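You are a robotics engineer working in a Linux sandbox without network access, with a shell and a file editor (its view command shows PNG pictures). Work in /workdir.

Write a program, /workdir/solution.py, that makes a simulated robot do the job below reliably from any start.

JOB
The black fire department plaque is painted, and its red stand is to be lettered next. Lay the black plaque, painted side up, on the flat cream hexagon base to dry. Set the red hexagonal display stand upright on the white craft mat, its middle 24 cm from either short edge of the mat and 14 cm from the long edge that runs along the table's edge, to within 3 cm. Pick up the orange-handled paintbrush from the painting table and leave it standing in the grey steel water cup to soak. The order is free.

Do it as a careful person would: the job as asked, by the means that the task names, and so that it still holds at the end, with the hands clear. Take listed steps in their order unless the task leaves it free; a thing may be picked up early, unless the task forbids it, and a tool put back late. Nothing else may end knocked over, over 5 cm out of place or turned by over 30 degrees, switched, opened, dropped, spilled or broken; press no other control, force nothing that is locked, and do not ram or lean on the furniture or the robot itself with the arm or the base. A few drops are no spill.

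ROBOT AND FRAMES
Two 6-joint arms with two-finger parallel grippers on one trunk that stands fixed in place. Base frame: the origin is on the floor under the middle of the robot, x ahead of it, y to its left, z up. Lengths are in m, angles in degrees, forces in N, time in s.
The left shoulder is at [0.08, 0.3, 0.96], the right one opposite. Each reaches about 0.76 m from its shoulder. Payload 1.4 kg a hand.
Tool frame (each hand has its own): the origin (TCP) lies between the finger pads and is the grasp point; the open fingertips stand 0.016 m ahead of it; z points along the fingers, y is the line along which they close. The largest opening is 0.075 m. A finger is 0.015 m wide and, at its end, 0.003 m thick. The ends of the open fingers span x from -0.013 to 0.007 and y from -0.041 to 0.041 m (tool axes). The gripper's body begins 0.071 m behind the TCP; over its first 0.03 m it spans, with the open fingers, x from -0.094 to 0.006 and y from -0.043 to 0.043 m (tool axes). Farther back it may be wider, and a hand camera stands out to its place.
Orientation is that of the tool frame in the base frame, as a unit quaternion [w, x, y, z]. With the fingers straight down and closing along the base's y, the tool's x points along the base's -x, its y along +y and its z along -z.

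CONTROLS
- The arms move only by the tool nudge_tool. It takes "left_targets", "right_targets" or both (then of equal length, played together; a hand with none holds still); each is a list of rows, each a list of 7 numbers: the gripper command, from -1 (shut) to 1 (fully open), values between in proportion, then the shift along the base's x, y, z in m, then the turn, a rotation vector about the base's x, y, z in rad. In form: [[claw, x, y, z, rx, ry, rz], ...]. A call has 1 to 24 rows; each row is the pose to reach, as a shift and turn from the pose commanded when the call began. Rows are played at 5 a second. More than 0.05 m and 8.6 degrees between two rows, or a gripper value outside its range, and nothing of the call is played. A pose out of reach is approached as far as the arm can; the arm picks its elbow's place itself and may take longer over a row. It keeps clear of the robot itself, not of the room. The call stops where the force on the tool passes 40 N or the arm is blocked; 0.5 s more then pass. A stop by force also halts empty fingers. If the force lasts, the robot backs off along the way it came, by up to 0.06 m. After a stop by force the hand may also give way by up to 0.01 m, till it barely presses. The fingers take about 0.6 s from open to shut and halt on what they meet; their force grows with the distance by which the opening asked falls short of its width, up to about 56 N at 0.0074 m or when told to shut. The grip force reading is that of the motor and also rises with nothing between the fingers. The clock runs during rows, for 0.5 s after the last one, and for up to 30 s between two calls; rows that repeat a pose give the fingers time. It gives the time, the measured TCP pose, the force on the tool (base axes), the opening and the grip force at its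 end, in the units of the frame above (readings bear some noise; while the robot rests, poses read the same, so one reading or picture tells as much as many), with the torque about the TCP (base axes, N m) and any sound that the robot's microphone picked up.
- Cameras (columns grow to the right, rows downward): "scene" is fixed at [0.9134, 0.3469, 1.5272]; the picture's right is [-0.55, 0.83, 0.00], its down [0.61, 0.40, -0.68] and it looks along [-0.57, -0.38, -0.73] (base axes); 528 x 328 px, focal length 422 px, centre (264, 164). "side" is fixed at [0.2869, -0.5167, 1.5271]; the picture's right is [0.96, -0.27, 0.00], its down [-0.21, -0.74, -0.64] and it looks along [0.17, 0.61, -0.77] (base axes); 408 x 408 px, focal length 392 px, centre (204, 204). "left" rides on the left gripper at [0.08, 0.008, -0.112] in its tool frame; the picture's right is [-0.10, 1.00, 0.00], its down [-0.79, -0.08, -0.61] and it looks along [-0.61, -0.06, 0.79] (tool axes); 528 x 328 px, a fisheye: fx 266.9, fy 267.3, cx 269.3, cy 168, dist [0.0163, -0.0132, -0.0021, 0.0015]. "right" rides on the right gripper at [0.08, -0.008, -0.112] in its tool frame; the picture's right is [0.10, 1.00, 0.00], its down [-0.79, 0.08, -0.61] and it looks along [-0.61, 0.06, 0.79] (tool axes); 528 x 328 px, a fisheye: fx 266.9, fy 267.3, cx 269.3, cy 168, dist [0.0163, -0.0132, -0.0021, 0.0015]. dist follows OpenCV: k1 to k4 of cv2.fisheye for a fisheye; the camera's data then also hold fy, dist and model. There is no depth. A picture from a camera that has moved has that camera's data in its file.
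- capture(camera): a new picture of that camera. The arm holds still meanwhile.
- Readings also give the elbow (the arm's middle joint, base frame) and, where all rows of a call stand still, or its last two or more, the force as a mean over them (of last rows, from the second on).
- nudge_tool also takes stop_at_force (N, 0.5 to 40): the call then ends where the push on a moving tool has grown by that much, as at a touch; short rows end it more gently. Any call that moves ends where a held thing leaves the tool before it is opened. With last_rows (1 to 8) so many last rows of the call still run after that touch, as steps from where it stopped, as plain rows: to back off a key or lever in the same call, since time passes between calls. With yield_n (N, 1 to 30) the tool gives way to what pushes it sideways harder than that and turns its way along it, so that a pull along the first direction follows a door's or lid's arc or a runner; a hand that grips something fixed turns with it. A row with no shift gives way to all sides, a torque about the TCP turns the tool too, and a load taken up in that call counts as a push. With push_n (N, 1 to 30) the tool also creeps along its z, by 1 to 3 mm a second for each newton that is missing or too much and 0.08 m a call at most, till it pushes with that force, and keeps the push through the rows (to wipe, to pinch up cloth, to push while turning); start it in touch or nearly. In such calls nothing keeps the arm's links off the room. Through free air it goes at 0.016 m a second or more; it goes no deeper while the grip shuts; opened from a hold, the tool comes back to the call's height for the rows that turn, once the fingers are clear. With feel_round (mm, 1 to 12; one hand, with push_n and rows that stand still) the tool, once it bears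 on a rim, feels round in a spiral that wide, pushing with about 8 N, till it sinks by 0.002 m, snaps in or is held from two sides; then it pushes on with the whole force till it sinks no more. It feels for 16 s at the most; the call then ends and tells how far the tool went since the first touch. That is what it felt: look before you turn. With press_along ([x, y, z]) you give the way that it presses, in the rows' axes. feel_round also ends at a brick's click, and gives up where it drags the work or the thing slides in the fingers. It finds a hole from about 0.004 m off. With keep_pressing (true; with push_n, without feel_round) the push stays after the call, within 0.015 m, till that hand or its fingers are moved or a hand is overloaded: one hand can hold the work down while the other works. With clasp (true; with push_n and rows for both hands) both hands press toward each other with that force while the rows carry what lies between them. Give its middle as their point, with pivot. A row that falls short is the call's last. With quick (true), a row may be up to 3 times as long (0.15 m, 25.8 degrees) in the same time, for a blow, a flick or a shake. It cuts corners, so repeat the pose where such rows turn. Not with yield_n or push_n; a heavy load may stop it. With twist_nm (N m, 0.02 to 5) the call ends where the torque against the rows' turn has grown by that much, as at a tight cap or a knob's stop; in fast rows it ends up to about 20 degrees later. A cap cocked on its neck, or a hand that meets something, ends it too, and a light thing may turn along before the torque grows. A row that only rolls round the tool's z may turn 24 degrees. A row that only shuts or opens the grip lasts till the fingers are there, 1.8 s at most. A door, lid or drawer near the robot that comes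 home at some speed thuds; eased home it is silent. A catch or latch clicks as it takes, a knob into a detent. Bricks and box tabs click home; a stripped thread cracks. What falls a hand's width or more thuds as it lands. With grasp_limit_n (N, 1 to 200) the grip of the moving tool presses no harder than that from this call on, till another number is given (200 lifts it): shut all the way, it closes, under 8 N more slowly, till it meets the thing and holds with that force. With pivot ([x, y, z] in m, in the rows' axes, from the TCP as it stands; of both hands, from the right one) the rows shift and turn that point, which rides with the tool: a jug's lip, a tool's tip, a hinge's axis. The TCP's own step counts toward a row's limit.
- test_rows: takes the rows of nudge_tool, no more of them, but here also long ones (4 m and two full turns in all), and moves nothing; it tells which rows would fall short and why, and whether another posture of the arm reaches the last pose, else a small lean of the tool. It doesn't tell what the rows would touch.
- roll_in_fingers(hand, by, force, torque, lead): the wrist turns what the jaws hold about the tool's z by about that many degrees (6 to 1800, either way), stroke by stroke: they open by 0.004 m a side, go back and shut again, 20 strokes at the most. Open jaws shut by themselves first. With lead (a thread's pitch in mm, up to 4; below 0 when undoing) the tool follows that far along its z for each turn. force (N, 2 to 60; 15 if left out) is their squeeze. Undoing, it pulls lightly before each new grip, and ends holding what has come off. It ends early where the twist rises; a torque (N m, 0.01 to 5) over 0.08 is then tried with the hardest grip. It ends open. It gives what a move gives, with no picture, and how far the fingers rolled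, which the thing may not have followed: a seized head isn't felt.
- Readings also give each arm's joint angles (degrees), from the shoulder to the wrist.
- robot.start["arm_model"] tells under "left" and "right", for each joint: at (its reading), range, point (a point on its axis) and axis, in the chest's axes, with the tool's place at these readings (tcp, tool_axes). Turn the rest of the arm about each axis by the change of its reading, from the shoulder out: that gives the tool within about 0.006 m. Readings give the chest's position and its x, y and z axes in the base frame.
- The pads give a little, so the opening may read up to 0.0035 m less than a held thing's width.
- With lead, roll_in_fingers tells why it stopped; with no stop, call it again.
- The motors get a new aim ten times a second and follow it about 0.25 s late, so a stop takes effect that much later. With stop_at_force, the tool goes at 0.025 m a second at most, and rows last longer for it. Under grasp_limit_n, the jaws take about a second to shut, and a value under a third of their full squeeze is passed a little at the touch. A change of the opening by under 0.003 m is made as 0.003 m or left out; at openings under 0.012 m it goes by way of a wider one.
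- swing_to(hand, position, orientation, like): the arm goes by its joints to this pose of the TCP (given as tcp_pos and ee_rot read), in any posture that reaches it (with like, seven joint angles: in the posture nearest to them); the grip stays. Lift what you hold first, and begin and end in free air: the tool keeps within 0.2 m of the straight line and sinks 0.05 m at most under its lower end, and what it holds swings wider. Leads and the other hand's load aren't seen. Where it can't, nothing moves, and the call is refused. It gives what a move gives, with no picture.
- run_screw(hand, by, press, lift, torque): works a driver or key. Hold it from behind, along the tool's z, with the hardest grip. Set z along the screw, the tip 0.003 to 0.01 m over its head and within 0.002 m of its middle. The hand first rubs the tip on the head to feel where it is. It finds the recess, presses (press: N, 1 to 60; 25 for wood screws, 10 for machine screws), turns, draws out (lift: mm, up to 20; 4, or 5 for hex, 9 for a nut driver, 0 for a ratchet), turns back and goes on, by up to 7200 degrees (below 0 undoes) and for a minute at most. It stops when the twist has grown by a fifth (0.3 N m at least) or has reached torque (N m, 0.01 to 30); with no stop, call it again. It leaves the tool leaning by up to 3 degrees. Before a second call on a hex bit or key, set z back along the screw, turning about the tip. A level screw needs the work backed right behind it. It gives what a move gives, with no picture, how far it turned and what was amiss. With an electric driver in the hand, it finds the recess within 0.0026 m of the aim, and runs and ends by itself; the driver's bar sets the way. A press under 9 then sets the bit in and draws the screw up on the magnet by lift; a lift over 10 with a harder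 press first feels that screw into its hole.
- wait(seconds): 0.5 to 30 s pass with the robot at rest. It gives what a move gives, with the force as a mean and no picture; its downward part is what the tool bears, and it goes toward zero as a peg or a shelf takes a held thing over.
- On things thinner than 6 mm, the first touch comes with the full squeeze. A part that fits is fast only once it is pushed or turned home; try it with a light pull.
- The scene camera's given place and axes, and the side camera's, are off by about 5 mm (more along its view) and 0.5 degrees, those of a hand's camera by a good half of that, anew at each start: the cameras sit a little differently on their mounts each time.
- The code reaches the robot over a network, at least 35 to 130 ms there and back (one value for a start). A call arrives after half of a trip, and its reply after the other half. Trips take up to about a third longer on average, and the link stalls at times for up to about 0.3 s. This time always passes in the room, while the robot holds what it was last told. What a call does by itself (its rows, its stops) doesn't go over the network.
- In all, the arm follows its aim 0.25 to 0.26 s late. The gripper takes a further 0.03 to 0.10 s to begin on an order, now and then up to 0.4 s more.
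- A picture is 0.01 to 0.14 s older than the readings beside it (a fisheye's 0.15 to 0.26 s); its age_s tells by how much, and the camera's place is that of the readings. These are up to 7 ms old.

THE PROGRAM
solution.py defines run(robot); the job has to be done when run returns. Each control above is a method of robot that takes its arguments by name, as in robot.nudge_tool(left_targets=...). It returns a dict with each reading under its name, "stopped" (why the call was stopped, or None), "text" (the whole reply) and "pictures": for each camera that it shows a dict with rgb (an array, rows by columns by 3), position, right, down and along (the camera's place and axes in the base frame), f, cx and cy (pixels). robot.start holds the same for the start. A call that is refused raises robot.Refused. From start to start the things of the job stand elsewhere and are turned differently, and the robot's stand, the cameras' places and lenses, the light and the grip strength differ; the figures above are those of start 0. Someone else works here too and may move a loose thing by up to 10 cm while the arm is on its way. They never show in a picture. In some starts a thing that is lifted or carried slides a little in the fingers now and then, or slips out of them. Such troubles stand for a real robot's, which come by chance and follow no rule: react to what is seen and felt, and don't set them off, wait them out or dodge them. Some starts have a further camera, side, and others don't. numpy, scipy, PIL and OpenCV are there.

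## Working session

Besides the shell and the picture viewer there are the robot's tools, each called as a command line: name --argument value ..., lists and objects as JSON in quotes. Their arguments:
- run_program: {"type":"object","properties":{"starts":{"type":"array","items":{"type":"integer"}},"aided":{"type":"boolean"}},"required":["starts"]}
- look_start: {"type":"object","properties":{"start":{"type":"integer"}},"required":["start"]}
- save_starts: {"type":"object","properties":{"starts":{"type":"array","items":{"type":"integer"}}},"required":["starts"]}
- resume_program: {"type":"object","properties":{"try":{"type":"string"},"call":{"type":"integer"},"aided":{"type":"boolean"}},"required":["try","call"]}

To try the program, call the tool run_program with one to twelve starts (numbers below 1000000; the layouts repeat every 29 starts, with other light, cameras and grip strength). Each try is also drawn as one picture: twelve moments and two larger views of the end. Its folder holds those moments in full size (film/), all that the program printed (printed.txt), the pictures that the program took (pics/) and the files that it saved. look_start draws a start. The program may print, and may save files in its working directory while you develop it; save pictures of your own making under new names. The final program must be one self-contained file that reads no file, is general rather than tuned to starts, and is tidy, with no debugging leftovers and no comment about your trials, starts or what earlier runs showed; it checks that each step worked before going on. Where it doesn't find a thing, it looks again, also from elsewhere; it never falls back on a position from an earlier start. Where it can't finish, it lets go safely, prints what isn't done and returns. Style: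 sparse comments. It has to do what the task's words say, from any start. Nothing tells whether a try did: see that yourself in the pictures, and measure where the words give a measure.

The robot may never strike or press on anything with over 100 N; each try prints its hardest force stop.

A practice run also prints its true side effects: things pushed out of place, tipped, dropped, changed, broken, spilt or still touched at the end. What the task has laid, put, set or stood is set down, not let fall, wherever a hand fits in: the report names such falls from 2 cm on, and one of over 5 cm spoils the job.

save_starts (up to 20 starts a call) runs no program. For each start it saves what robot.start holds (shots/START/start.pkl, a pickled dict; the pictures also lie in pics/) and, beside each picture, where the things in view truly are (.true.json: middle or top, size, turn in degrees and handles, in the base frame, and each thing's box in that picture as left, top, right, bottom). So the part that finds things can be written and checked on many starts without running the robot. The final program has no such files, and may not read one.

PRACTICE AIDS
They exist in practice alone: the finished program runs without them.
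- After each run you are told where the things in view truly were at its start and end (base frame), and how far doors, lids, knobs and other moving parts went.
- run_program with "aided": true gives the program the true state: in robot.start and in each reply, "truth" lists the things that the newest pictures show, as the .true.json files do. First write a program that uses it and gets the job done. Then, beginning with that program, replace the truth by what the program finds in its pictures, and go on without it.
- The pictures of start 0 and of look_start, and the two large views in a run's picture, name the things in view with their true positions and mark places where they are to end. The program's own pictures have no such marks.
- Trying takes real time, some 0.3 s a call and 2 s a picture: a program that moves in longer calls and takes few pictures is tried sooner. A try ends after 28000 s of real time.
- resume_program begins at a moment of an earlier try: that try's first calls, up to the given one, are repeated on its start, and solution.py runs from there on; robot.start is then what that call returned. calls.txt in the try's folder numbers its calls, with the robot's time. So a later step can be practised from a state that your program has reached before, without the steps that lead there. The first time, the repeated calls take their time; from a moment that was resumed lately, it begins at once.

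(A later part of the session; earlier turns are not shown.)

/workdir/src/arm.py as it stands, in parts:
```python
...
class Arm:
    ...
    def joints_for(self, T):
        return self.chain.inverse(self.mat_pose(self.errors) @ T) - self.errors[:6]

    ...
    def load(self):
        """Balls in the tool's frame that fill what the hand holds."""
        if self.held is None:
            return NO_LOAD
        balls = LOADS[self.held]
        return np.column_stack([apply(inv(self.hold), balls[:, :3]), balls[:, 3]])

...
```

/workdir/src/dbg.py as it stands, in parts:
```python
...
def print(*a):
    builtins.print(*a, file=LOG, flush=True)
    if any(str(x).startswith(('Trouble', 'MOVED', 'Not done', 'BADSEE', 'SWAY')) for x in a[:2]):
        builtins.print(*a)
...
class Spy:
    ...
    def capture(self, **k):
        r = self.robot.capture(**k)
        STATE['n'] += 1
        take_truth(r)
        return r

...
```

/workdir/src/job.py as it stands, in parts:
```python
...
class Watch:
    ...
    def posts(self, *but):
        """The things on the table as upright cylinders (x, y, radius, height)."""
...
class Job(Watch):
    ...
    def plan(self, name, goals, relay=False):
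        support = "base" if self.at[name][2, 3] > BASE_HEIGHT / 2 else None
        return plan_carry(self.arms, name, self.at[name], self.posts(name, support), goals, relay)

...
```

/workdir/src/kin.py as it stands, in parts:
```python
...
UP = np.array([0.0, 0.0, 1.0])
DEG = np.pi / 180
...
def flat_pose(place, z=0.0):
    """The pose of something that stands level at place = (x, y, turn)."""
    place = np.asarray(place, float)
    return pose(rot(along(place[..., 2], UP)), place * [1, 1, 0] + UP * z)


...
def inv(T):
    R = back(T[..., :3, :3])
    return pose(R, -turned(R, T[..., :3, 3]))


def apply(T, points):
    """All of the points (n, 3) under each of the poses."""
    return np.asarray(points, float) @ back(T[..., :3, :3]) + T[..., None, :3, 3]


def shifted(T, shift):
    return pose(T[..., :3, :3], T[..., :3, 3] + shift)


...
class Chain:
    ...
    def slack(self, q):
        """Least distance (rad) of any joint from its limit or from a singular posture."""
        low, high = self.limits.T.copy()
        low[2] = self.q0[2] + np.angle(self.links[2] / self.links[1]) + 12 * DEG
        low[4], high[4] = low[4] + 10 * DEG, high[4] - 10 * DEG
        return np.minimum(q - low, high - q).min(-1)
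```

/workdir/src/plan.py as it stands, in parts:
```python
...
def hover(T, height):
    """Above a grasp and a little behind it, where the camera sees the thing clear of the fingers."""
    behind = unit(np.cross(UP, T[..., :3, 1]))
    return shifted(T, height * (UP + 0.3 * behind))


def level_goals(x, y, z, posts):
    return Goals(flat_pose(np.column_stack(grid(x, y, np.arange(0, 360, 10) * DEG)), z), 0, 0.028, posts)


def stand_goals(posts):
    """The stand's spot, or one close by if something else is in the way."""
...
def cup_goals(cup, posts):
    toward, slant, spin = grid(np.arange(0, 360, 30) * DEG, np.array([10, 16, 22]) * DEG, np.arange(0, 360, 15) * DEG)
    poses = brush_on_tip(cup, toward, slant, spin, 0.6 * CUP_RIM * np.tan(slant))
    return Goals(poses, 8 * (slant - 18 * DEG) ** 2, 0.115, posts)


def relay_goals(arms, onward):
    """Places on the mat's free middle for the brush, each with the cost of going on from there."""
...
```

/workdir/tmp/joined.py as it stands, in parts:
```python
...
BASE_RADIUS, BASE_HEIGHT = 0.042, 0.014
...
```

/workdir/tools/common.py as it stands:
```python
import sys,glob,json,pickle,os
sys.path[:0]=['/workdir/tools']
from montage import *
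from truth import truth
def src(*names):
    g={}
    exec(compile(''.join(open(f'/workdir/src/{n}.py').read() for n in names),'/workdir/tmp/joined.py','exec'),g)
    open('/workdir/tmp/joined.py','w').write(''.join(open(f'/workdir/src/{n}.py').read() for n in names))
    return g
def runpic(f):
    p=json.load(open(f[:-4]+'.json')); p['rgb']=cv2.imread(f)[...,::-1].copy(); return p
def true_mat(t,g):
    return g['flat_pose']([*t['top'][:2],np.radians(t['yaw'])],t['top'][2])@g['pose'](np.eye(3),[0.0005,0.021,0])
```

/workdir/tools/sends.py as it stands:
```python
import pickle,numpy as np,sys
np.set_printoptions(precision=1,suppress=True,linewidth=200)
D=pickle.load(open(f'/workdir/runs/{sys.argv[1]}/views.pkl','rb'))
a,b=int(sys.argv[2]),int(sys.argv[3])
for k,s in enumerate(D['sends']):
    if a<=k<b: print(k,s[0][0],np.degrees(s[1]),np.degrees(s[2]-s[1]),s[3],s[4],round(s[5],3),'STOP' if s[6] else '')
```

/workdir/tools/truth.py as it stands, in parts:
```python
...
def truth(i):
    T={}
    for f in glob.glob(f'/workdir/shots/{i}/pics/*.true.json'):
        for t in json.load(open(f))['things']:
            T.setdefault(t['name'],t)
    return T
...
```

```bash
cd /workdir && python tools/sends.py 013_start22 117 128; echo; python tools/sends.py 013_start25 56 62;  grep -n 'SWAY' -B6 runs/012_start18/log.txt | cut -c1-200
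```

```text
117 r [ 18.3  45.6  83.   -3.6 146.7  32.1] [ 0.2 -0.5 -0.8  0.8 -0.4 -0.9] [0.2, 0.9, 1.4] 2 0 
118 r [ 18.3  46.   83.3  -4.3 146.7  32.1] [ 0.2 -0.5 -0.8  0.6 -0.3 -1. ] [-2.0, -0.3, 0.8] 2 0 
119 r [ 18.3  46.4  83.6  -5.  146.7  32.1] [ 0.1 -0.8 -0.9  0.6 -0.4 -1.1] [-1.4, -0.2, 3.5] 2 0 
120 r [ 18.3  46.8  83.8  -5.6 146.7  32.1] [-0.1 -0.8 -1.4  0.9 -0.2 -1. ] [-1.2, 0.4, 2.9] 2 0 
121 r [ 18.3  46.8  83.8  -5.6 146.7  32.1] [-0.1 -0.1 -1.4  0.9 -0.2 -0.7] [-1.7, -0.2, 1.5] 3 0.014 
122 r [ 18.3  46.8  83.8  -5.6 146.7  32.1] [-0.1 -0.1 -0.7 -0.3 -0.2 -0.9] [0.8, 0.7, 1.6] 3 0.036 
123 r [ 23.5  40.   86.6   3.4 150.5  38.7] [-0.2  1.6 -1.  -0.7 -0.7 -1.1] [4.7, 2.8, -0.1] 7 0.036 
124 r [ 23.5  35.1  76.7  16.7 150.5  38.7] [ -0.3   4.7   6.8 -10.7  -0.7  -1.3] [-0.8, -1.4, -2.7] 5 0.036 
125 l [  0.9  -1.4 106.4  75.6  89.3   1.8] [ 0.2  0.6 -0.6 -0.3 -0.1  0.2] [2.7, -1.5, 1.5] 16 0.036 
126 r [ 5.7 41.5 46.3 66.  89.7 -3.9] [ 0.3  0.5 -3.5  2.6  0.1  1.9] [-6.1, -0.3, -4.1] 14 0.075 
127 r [ -0.7  -6.9 108.9  71.8  89.9  -4.2] [-0.   0.2 -3.   2.1 -0.5  1.4] [2.3, 0.0, 1.3] 13 0.075 

56 r [ 27.8  58.3  69.3  54.2  48.2 -89.5] [-0.1 -1.1 -0.1  0.8 -0.7  0.2] [-4.1, -1.2, 2.7] 3 0 
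57 r [ 27.8  58.7  69.5  53.6  48.2 -89.5] [-0.1 -1.6 -0.2  1.4 -0.7  0.2] [-4.5, -2.9, 5.3] 2 0 
58 r [ 27.8  58.7  69.5  53.6  48.2 -89.5] [-0.2 -1.2 -0.4  1.4 -0.9  0.2] [1.8, 0.1, 5.0] 3 0.015 
59 r [ 27.8  58.7  69.5  53.6  48.2 -89.5] [-0.1 -1.3 -0.4  3.8 -1.1  0.2] [0.9, -1.0, 5.2] 3 0.036 
60 r [ 27.8  54.9  67.5  60.8  48.2 -89.5] [-0.2  1.1 -0.1  0.2 -0.6 -0. ] [0.9, 1.4, -1.6] 4 0.036 
61 r [ 25.8  51.9  62.1  70.6  48.3 -91.9] [ 0.2  0.5  1.2 -0.7 -0.5  0.5] [0.3, 1.4, -1.5] 5 0.036 
93-[105 142s] down 1.6 0.1 -7.2 lag 11.9 10.3
94-[106 143s] send l 2 [ 0.1 -1.5 15.7 -0.6 -1.   0.2] [-1.2, 0.1, 3.4] None {}
95-[106 143s] down 1.9 0.1 -7.4 lag 15.7 10.3
96-[106 143s] at goal [ 1.9  0.1 -7.4 -0.1 -1.3 -0.1]
97-[106 143s] opening 6.7
98-      truth: brush now [384.2 -42.2 -33.   88.   98. ] was [377.1 -40.8 -31.  210.   98. ]
99:SWAY [107 143s] [ -0.4 -16.7 -14.5   2.7   0.3  -0.5]
```

```bash
cd /workdir && cat > solution.py <<'E'
def run(robot):
    rows = [[-0.04, 0, 0, 0.0175 * k, 0, 0, 0] for k in (1, 2, 3, 4, 4)]
    print(robot.test_rows(right_targets=rows)["text"][:600])
    r = robot.nudge_tool(right_targets=rows)
    print(r["stopped"], [k for k in r if "short" in k or "note" in k], r["text"][:300], "...", r["text"][-500:])
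    print([k for k in r])
    robot.capture(camera="scene")
    robot.capture(camera="side")
E
```

```text
(no output)
```

resume_program --try "013_start22" --call 181

```text
start 22: the program ran to its end; ended at 258 s after 4 calls; force stops 0; side effects: none; picture: runs/015_start22/film.png
truly, at the start (base frame, m): black plaque middle [0.376, 0.13, 0.764], turned -75.0 degrees; bare hexagon base middle [0.523, 0.198, 0.769], turned -45.0 degrees; red display stand middle [0.43, 0.329, 0.799], turned -36.0 degrees; craft mat top [0.375, 0.163, 0.762], turned -45.0 degrees; round brush middle [0.47, 0.063, 0.766], turned -159.0 degrees; steel water cup middle [0.636, -0.227, 0.805], turned 58.0 degrees; crumpled paper towel middle [0.318, 0.397, 0.772], its own corners [[0.335, 0.375, 0.77], [0.342, 0.408, 0.769], [0.3, 0.417, 0.764], [0.295, 0.387, 0.769]], 57% lying open; paint palette middle [0.28, 0.28, 0.767], turned -24.0 degrees; nozzle cap middle [0.58, 0.309, 0.891], turned -100.0 degrees; bottle cap middle [0.551, 0.387, 0.831], turned -129.0 degrees; monkey bust middle [0.462, 0.45, 0.806], turned -45.0 degrees; bottle cap middle [0.576, 0.268, 0.824], turned -133.0 degrees; water squeeze bottle middle [0.58, 0.309, 0.819], turned -100.0 degrees; used paper towel middle [0.364, 0.461, 0.772], its own corners [[0.397, 0.453, 0.767], [0.369, 0.492, 0.773], [0.339, 0.479, 0.763], [0.353, 0.433, 0.766]], 71% lying open; thinner bottle middle [0.551, 0.387, 0.794], turned -129.0 degrees; yellow paint bottle middle [0.576, 0.268, 0.79], turned -133.0 degrees
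truly, at the end (base frame, m): black plaque middle [0.525, 0.2, 0.778], turned -163.0 degrees; bare hexagon base middle [0.524, 0.198, 0.769], turned -45.0 degrees; red display stand middle [0.43, 0.329, 0.799], turned -36.0 degrees; craft mat top [0.375, 0.163, 0.762], turned -45.0 degrees; round brush middle [0.65, -0.241, 0.837], turned 137.0 degrees; steel water cup middle [0.636, -0.227, 0.805], turned 58.0 degrees; tape scrap middle [0.495, -0.131, 0.762], its own corners [[0.483, -0.149, 0.76], [0.516, -0.126, 0.762], [0.507, -0.113, 0.762], [0.474, -0.136, 0.76]], 100% lying open; pot lid middle [0.609, -0.019, 0.82], turned -135.0 degrees; gesso pot middle [0.609, -0.019, 0.791], turned -135.0 degrees; rinse cup middle [0.586, 0.035, 0.786], turned 105.0 degrees; bottle cap middle [0.719, 0.109, 0.868], turned -135.0 degrees; brush cleaner bottle middle [0.719, 0.109, 0.816], turned -135.0 degrees; bottle cap middle [0.624, 0.209, 0.824], turned -65.0 degrees; bottle cap middle [0.687, 0.177, 0.855], turned -137.0 degrees; white paint bottle middle [0.624, 0.209, 0.79], turned -65.0 degrees; bottle cap middle [0.576, 0.268, 0.824], turned -133.0 degrees
right hand would fall short: row 2, 3, 4, 5 (row 2: the arm would meet the other arm; short by 0.011 m and 0.0 degrees; no clear posture reaches the last pose from here; it does with the tool turned by [-3.0, 4.0, -14.0] degrees about the base axes)
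None [] time_s: 257.6
left_tcp_pos: [0.4381, -0.0323, 1.0184]
left_ee_rot: [0.311, 0.33, 0.882, -0.129]
left_contact_force: [-2.9, 4.0, -1.9]
left_wrist_torque: [-0.02, 0.02, 0.05]
left_opening: 0.0358
left_gripper_force: 0.1
left_joint angles: [40.9, 25.9, 0.0, 70.0, 44.8, 88.6, 0.3]
left_elbow: [0.1622, 0 ... 0.2, -2.2]
right_wrist_torque: [0.02, -0.08, 0.02]
right_opening: 0.0365
right_gripper_force: 0.0
right_joint angles: [23.3, 39.3, 0.0, 84.4, 6.8, 149.8, 37.4]
right_elbow: [0.2321, -0.2258, 1.1639]
right hand out of reach, approached as far as the arm can: row 2 (row 2: the arm would meet the other arm; short by 0.011 m and 0.0 degrees)
right joints allow a turn about the tool's z of: [80.0, 0.0]
chest position: [-0.0, 0.0, 0.9599]
chest axes: [[1.0, 0.0, 0.0], [0.0, 1.0, 0.0], [0.0, 0.0, 1.0]]
['stopped', 'text', 'time_s', 'left_tcp_pos', 'left_ee_rot', 'left_contact_force', 'left_wrist_torque', 'left_opening', 'left_gripper_force', 'left_joint angles', 'left_elbow', 'right_tcp_pos', 'right_ee_rot', 'right_contact_force', 'right_wrist_torque', 'right_opening', 'right_gripper_force', 'right_joint angles', 'right_elbow', 'right hand out of reach, approached as far as the arm can', "right joints allow a turn about the tool's z of", 'chest position', 'chest axes', 'pictures']
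```

```bash
cd /workdir && cat tools/views.py | head -40; python tools/views.py 013_start21 "39 40 41 42" 2 1.2; sed -n '/PLAN plaque/,/PLAN brush/p' runs/013_start22/log.txt | cut -c1-170 | grep -v ' down \|marks\|look#' | head -70;  sed -n '/PLAN stand/,$p' runs/013_start23/log.txt | cut -c1-170 | grep -v ' down \|marks\|look#' | head -24
```

```text
import sys; sys.path[:0]=['/workdir/tools']
from common import *
def loadrun(d): return pickle.load(open(f'/workdir/runs/{d}/views.pkl','rb'))
def rgb(v): return cv2.imdecode(v['jpg'],1)
def mkview(G,v):
    T=v['told']
    p=dict(rgb=rgb(v),f=v['f'][0],fy=v['f'][1],cx=v['c'][0]+.5,cy=v['c'][1]+.5,right=T[:3,0],down=T[:3,1],along=T[:3,2],position=T[:3,3])
    if v['dist'] is not None: p.update(model='fisheye',dist=v['dist'])
    V=G['View'](p); V.T=v['T']; V.free=cv2.imdecode(v['free'],0).astype(np.float32); V.cam=v['cam']
    return V
if __name__=='__main__':
    D=loadrun(sys.argv[1]); ids=eval(sys.argv[2]); n=int(sys.argv[3]); sc=float(sys.argv[4]) if len(sys.argv)>4 else 1
    ims=[]
    for i in ids:
        if i>=len(D['views']): break
        v=D['views'][i]; im=cv2.resize(rgb(v)[...,::-1],None,fx=sc,fy=sc,interpolation=cv2.INTER_CUBIC if sc>1 else cv2.INTER_AREA)
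        cv2.putText(im,f"{i} {v['cam']} {v['label']}",(5,16),0,0.5,(0,255,0),1); ims.append(im)
    cv2.imwrite('/workdir/tmp/m.png',mont(ims,n))
[28 44s] PLAN plaque 0.21 left lean 0 A to [ 80.4 107.8  14. ]
[30 48s] spot plaque v13/1 0.51 (true 0.51 other 0.26) err [ 0.9 -2.4 -0.  -0. ]  
[32 50s] spot plaque v14/1 0.50 (true 0.50 other 0.27) err [ 0.3 -1.7 -0.  -0. ]  
[38 57s] at goal [ 1.5  0.9 -0.1  0.1 -0.4 -0.1]
[39 57s] spot plaque v15/1 0.48 (true 0.48 other 0.18) err [ 0.3 -2.  -0.  -0. ]  
[40 59s] opening 60.0
[41 61s] opening 60.0
[41 61s] PLAN plaque 0.2 left lean 0 B to [ 80.4 107.8  14. ]
[42 64s] send l 24 [-119.   -57.4   -8.2    0.5    0.6   72.8] [3.3, -1.9, -0.3] stopped in row 7 (left hand): the held thing left the tool; the commanded pose is now the
Trouble: the left arm was stopped: stopped in row 7 (left hand): the held thing left the tool; the commanded pose is now the measured one
MOVED plaque during plaque 46 [  8.5  12.7 -10.    0.    0. ]
      truth: plaque now [ 32.  -30.9 -40.    2.    0. ] was [ 23.5 -43.6 -30.    2.    0. ]
[47 69s] spot plaque v17/2 0.49 (true 0.49 other 0.25) err [ 0.2 -1.6 -0.  -0.2]  
[47 69s] way up plaque 310.3
[50 72s] spot base v19/2 0.25 (true 0.25 other 0.13) err [ 1.2 -0.9 -0.   3.3]  
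[50 72s] way up base None
[50 72s] PLAN plaque 0.17 left lean 0 A to [ 80.6 107.5  14. ]
[52 75s] spot plaque v20/1 0.50 (true 0.50 other 0.21) err [ 0.9 -2.8 -0.  -0.2]  
[54 77s] spot plaque v21/1 0.51 (true 0.51 other 0.20) err [ 0.4 -1.8 -0.  -0.2]  
[60 84s] at goal [-1.4 -0.6 -0.2 -0.1  0.3  0.1]
[61 84s] spot plaque v22/1 0.48 (true 0.48 other 0.25) err [ 0.2 -2.1 -0.   0.5]  
[62 86s] opening 60.0
[63 88s] opening 60.0
[63 88s] PLAN plaque 0.17 left lean 0 B to [ 80.6 107.5  14. ]
[64 92s] send l 24 [-73.3 -40.5  11.1   0.3   0.1  45.1] [-5.1, 2.4, 0.2] stopped in row 12 (left hand): the held thing left the tool; the commanded pose is now the measu
Trouble: the left arm was stopped: stopped in row 12 (left hand): the held thing left the tool; the commanded pose is now the measured one
MOVED plaque during plaque 68 [ 23.3  47.4 -30.    0.    0. ]
      truth: plaque now [ 55.4  16.5 -70.    2.    0. ] was [ 32.  -30.9 -40.    2.    0. ]
[69 96s] spot plaque v24/2 0.48 (true 0.48 other 0.29) err [ 0.2 -1.5 -0.  -0.2]  
[72 100s] spot plaque v26/2 0.49 (true 0.49 other 0.23) err [-0.  -1.  -0.   0.5]  
[72 100s] way up plaque 209.5
[75 103s] spot base v28/2 0.26 (true 0.26 other 0.14) err [ 0.8 -0.5 -0.   3.3]  
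[75 103s] way up base None
[75 103s] PLAN plaque 0.39 left lean 0 A to [ 80.2 107.9  14. ]
[77 106s] spot plaque v29/1 0.46 (true 0.46 other 0.21) err [-0.1 -2.  -0.   0.5]  
[79 108s] spot plaque v30/1 0.49 (true 0.49 other 0.24) err [ 0.3 -2.9 -0.   0.2]  
[85 116s] at goal [-0.3 -0.1  0.2  0.2 -0.3  0.1]
[86 116s] spot plaque v31/1 0.46 (true 0.46 other 0.22) err [-0.2 -1.6 -0.   0.2]  
[87 118s] opening 60.0
[88 119s] opening 60.0
[88 119s] PLAN plaque 0.07 left lean 0 B to [ 80.2 107.9  14. ]
[89 124s] opening 60.0
      truth: plaque now [  82.9  106.3 -120.    52.     1. ] was [ 55.4  16.5 -70.    2.    0. ]
[90 124s] INHAND plaque v32 0.39 seen-true [-0.2 -0.6  1. ] exp-true [ 0.5 -0.1  1. ] tilt true 1.0 seen 0.7 exp 0.7
[90 124s] watch right 0.63
[93 128s] spot base v34/2 0.28 (true 0.28 other 0.09) err [-1.2 -0.2 -0.   0.3]  
[100 139s] send l 2 [ 2.3 -1.6 14.5 -0.6 -0.5 -0.1] [1.0, 0.4, 4.4] None {}
[100 139s] at goal [ 0.  -0.2  0.8 -0.1  0.1  0. ]
[100 139s] opening 60.0
[101 141s] send l 3 [ 1.5 -1.7 15.6 -0.5 -0.2 -0.1] [-2.9, 1.5, -0.3] None {}
[102 142s] send l 3 [ 1.5 -1.6 15.7 -0.5 -0.2 -0.1] [-3.0, 0.7, -0.1] None {}
      truth: plaque now [  79.4  111.2 -118.    16.     0. ] was [  82.9  106.3 -120.    51.     1. ]
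[107 149s] spot plaque v36/2 0.49 (true 0.49 other 0.35) err [ 0.1 -0.6 -0.   0.8]  
[107 149s] way up plaque 216.2
[110 152s] spot brush v38/2 0.41 (true 0.41 other 0.29) err [ 0.  -2.   0.5 -0.1]  
[110 152s] way up brush None
[114 159s] spot cup v40/2 0.42 (true 0.42 other 0.29) err [-5.7  0.6 -0.  -0. ]  
[114 159s] way up cup None
[114 159s] PLAN brush 0.37 right lean 20 A to [435.2 -98.1  85. ]
[129 182s] PLAN stand 0.22 left lean 35 A to [  0.  -24.5   0. ]
[131 186s] spot stand v39/1 0.34 (true 0.34 other 0.00) err [ 0.9  2.3 -0.   1.2]  
[133 188s] spot stand v40/1 0.35 (true 0.35 other 0.14) err [-0.2  3.  -0.   0.3]  
[136 191s] at goal [-1.  -1.6 -0.8 -0.2  0.2 -0. ]
[137 191s] spot stand v41/1 0.34 (true 0.34 other 0.00) err [ 0.6  0.5 -0.   1. ]  
[138 194s] opening 30.7
[139 196s] opening 30.7
[139 196s] PLAN stand 0.01 left lean 35 A to [  0.  -24.5   0. ]
[140 198s] send l 13 [28.1 77.9  1.3  0.  -0.6 13.9] [0.2, 0.3, 0.3] stopped in row 7 (left hand): the held thing left the tool; the commanded pose is now the measured on
Trouble: the left arm was stopped: stopped in row 7 (left hand): the held thing left the tool; the commanded pose is now the measured one
MOVED stand during stand 144 [ 22.6 -33.9  -6.    0.    0. ]
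      truth: stand now [-56.4 101.3   3.   37.    0. ] was [-79.  135.3   9.   37.    0. ]
[145 204s] spot stand v43/2 0.42 (true 0.42 other 0.11) err [-0.9  0.4 -0.  -1. ]  
[148 207s] spot stand v45/2 0.45 (true 0.45 other 0.07) err [ 0.5 -0.6 -0.  -0. ]  
[148 207s] way up stand 308.2
[148 207s] PLAN stand 0.01 left lean 15 A to [  0.  -24.5   0. ]
[150 210s] spot stand v46/1 0.43 (true 0.43 other 0.08) err [ 1.3  0.5 -0.  -1.2]  
[152 211s] spot stand v47/1 0.44 (true 0.44 other 0.11) err [ 0.4  1.2 -0.  -0. ]  
[155 214s] at goal [-0.3  1.2 -1.2  0.1 -0.2  0.1]
[156 214s] spot stand v48/1 0.42 (true 0.42 other 0.13) err [ 0.7  0.6 -0.  -0.7]  
[157 218s] opening 30.6
[158 219s] opening 30.6
[158 219s] PLAN stand 0.01 left lean 15 B to [  0.  -24.5   0. ]
[159 222s] opening 30.6Traceback (most recent call last):
  File "/workdir/tools/views.py", line 12, in <module>
    D=loadrun(sys.argv[1]); ids=eval(sys.argv[2]); n=int(sys.argv[3]); sc=float(sys.argv[4]) if len(sys.argv)>4 else 1
                                ~~~~^^^^^^^^^^^^^
  File "<string>", line 1
    39 40 41 42
       ^^
SyntaxError: invalid syntax
```

View /workdir/tmp/m.png

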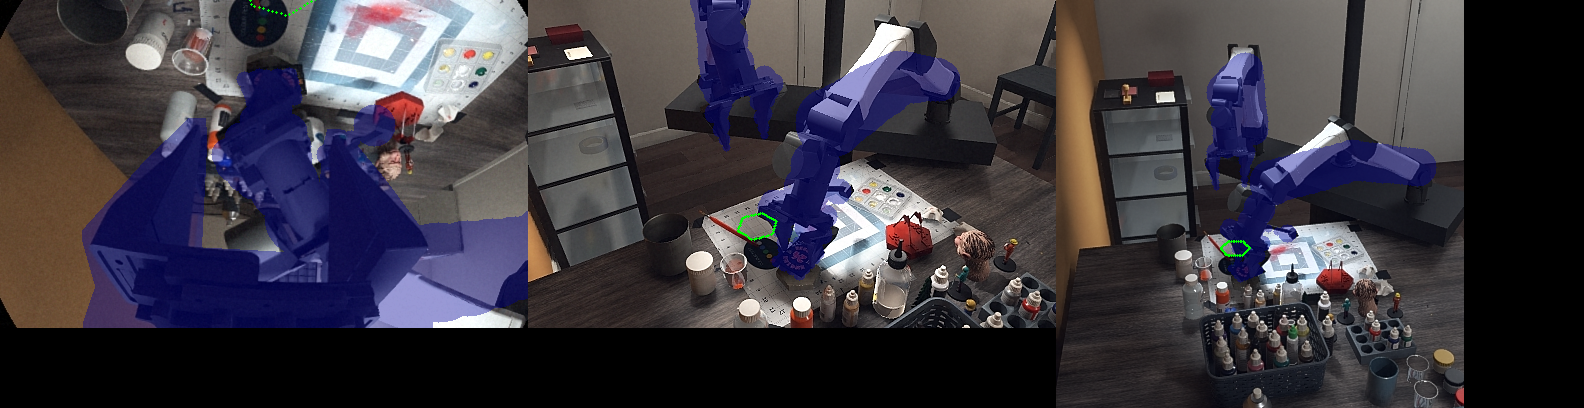

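```bash
cd /workdir && python tools/views.py 013_start21 "[39,40,41,42]" 2 1.2; cat > tools/t_plan.py <<'E'
import sys,time; sys.path[:0]=['/workdir/tools']
from common import *
G=src('kin','cam','mat','arm','see','plan','job'); G['DBG']=lambda *a:None
globals().update({k:v for k,v in G.items() if not k.startswith('__')})
NAMES = {'plaque': 'black plaque', 'base': 'bare hexagon base', 'stand': 'red display stand', 'brush': 'round brush', 'cup': 'steel water cup'}
class Fake:
    Refused=KeyError
    def __init__(s,i): s.start=pickle.load(open(f'/workdir/shots/{i}/start.pkl','rb'))
def job_for(i,seed=None):
    T=truth(i); m=T['craft mat']; M=true_mat(m,G); job=Job(Fake(i))
    for a in job.arms:
        a.mat=M
        if seed is not None: a.errors[3:6]=np.random.default_rng(seed+i).normal(0,2.5,3)*DEG
    for k,n in NAMES.items():
        if n not in T: T=truth(i+29)
        p=apply(inv(M),[T[n]['centre']])[0]; job.at[k]=flat_pose([*p[:2],(T[n]['yaw']-m['yaw'])*DEG])
    return job
def desc(job,name,c):
    if c.arm is None: return f'{name[:2]} inf'
    e=[np.degrees(c.arm.joints_for(X)[2]) for X in (job.at[name]@c.hold,hover(job.at[name]@c.hold,.055),c.placing@c.hold,shifted(c.placing@c.hold,UP*(.115 if c.placing[2,2]<.9 else .028)))]
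    return f'{name[:2]} {c.arm.side[0]} {c.cost:4.2f} el {min(e[:2]):3.0f} {min(e[2:]):3.0f} x{c.hold[0,3]*1e3:3.0f} y{c.hold[1,3]*1e3:3.0f}'
if __name__=='__main__':
  for i in eval(sys.argv[1]):
    job=job_for(i,eval(sys.argv[2]) if len(sys.argv)>2 else None); t=time.time(); out=[]
    c=job.plan('plaque',level_goals(*job.at['base'][:2,3],BASE_HEIGHT,job.posts('plaque','base'))); out.append(desc(job,'plaque',c)); job.at['plaque']=c.placing
    g=cup_goals(job.at['cup'],job.posts('brush')); c=job.plan('brush',g); out.append(desc(job,'brush',c))
    if c.cost>1.2:
        r=job.plan('brush',relay_goals(job.arms,g),True); out.append('relay '+desc(job,'brush',r))
    del job.at['brush']
    out.insert(1,desc(job,'stand',job.plan('stand',stand_goals(job.posts('stand')))))
    print(f'{i:2d}',' | '.join(out),'%.0fs'%(time.time()-t),flush=True)
E
sed -i 's/self.links\[1\]) + 12 \* DEG/self.links[1]) + 20 * DEG/' src/kin.py; python tools/t_plan.py 'range(29)' 0
```

```text
 0 pl l 0.09 el 104  53 x -0 y -0 | st l 0.21 el 118 127 x -0 y -2 | br l 0.77 el  56  49 x-59 y  0 0s
 1 pl l 0.89 el 123  48 x -0 y  6 | st l 0.24 el  68 112 x -0 y -2 | br r 2.11 el  56 100 x-42 y  0 | relay br r 0.91 el  58  55 x -2 y  0 1s
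 2 pl l 0.23 el  83  46 x -0 y  2 | st l 0.20 el 110 105 x -0 y -2 | br r 0.63 el 112  53 x-45 y  0 0s
 3 pl l 0.09 el  90  62 x  0 y  0 | st l 0.21 el 125 127 x -0 y -2 | br inf | relay br l 2.25 el  53  66 x 27 y -0 1s
 4 pl l 0.27 el  92  63 x -0 y  2 | st l 0.21 el 112 114 x -0 y -2 | br r 0.88 el  85  81 x-38 y -0 0s
 5 pl l 0.41 el  83  52 x -0 y  3 | st l 0.13 el  99  96 x -0 y  2 | br r 0.67 el 112  48 x-45 y  0 0s
 6 pl l 0.07 el 100  59 x  0 y -0 | st l 0.23 el 124 122 x -0 y -2 | br l 0.72 el  58  59 x-56 y  0 0s
 7 pl l 0.13 el 108  59 x  0 y  0 | st l 0.23 el 124 122 x -0 y -2 | br l 0.30 el  63  55 x-41 y  0 0s
 8 pl l 0.06 el 109  58 x -0 y -0 | st l 0.21 el 112 114 x -0 y -2 | br r 0.77 el 106  60 x-45 y  0 0s
 9 pl l 0.47 el 111  52 x -0 y -3 | st l 0.22 el 106 114 x -0 y -2 | br r 0.53 el  49  91 x-38 y -0 0s
10 pl l 0.08 el  92  68 x  0 y -1 | st l 0.21 el 118 127 x -0 y -2 | br l 0.40 el  45  51 x-55 y -0 0s
11 pl l 0.35 el 103  63 x -0 y  2 | st l 1.85 el 108  99 x -0 y  4 | br inf | relay br r 3.12 el  52  90 x-43 y -0 1s
12 pl l 0.60 el  92  52 x -0 y -5 | st l 0.20 el 116 109 x -0 y  2 | br r 2.96 el  53  88 x-53 y -0 | relay br r 0.33 el  92  89 x 27 y -0 1s
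13 pl l 0.60 el 101  58 x -0 y -5 | st l 0.13 el 107 100 x -0 y -2 | br r 0.25 el  51  59 x-38 y -0 0s
14 pl l 0.28 el  97  63 x -0 y -2 | st l 0.21 el 120 114 x -0 y  2 | br r 8.11 el  46  47 x-45 y  0 | relay br l 0.35 el  57  91 x 27 y -0 1s
15 pl l 0.59 el  90  80 x -0 y  5 | st l 0.21 el 112 114 x -0 y -2 | br r 0.60 el  88  48 x-42 y  0 0s
16 pl l 0.08 el 106  59 x  0 y -0 | st l 0.23 el 124 122 x -0 y -2 | br l 4.83 el  61  47 x-38 y -0 | relay br l 0.30 el  68  77 x 27 y -0 1s
17 pl l 0.03 el  77  68 x -0 y -0 | st l 0.20 el 120 118 x -0 y -2 | br r 0.35 el  95  62 x-42 y  0 0s
18 pl l 0.31 el 100  52 x -0 y  2 | st l 0.22 el 106 114 x -0 y -2 | br l 0.48 el  46  54 x-56 y  0 0s
19 pl l 0.05 el 111  70 x -0 y  0 | st l 1.66 el 121 118 x -0 y  4 | br l 0.19 el  94  57 x-41 y  0 0s
20 pl l 0.42 el  85  52 x -0 y -3 | st l 0.22 el  98  99 x -0 y -2 | br r 4.23 el  58  62 x-42 y  0 | relay br r 3.67 el  49  65 x-27 y  0 1s
21 pl l 0.72 el 115  53 x -0 y -3 | st l 0.20 el 116 118 x -0 y -2 | br r 0.50 el  65  99 x-38 y -0 0s
22 pl l 0.22 el 100  53 x -0 y -0 | st l 0.21 el 118 127 x -0 y -2 | br r 1.90 el  43  96 x-50 y -0 | relay br l 0.11 el  68  85 x  2 y -0 1s
23 pl l 0.63 el  84  44 x -0 y -1 | st l 0.21 el 112 114 x -0 y -2 | br r 7.73 el  46  51 x-45 y  0 | relay br l 0.35 el  57  91 x 27 y -0 1s
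24 pl l 0.13 el  72  54 x  0 y -0 | st l 0.21 el 112 114 x -0 y -2 | br r 0.28 el  92  68 x-42 y  0 0s
25 pl l 0.49 el 101  53 x -0 y -3 | st l 0.22 el  93  93 x -0 y -2 | br r 9.52 el  41  55 x-48 y -0 | relay br r 2.79 el  83  75 x 32 y -0 1s
26 pl l 0.68 el  77  54 x -0 y  3 | st l 0.21 el 112 114 x -0 y -2 | br r 2.16 el  54  67 x-53 y -0 | relay br r 1.63 el 114 116 x 32 y -0 1s
27 pl l 0.03 el 108  70 x -0 y  0 | st l 0.21 el 118 127 x -0 y -2 | br l 0.23 el  61  50 x-41 y  0 0s
28 pl l 0.73 el  64  48 x -0 y -5 | st l 0.20 el 106  94 x -0 y -2 | br r 1.61 el  47 102 x-50 y -0 | relay br r 0.22 el  53  80 x  2 y -0 1s
```

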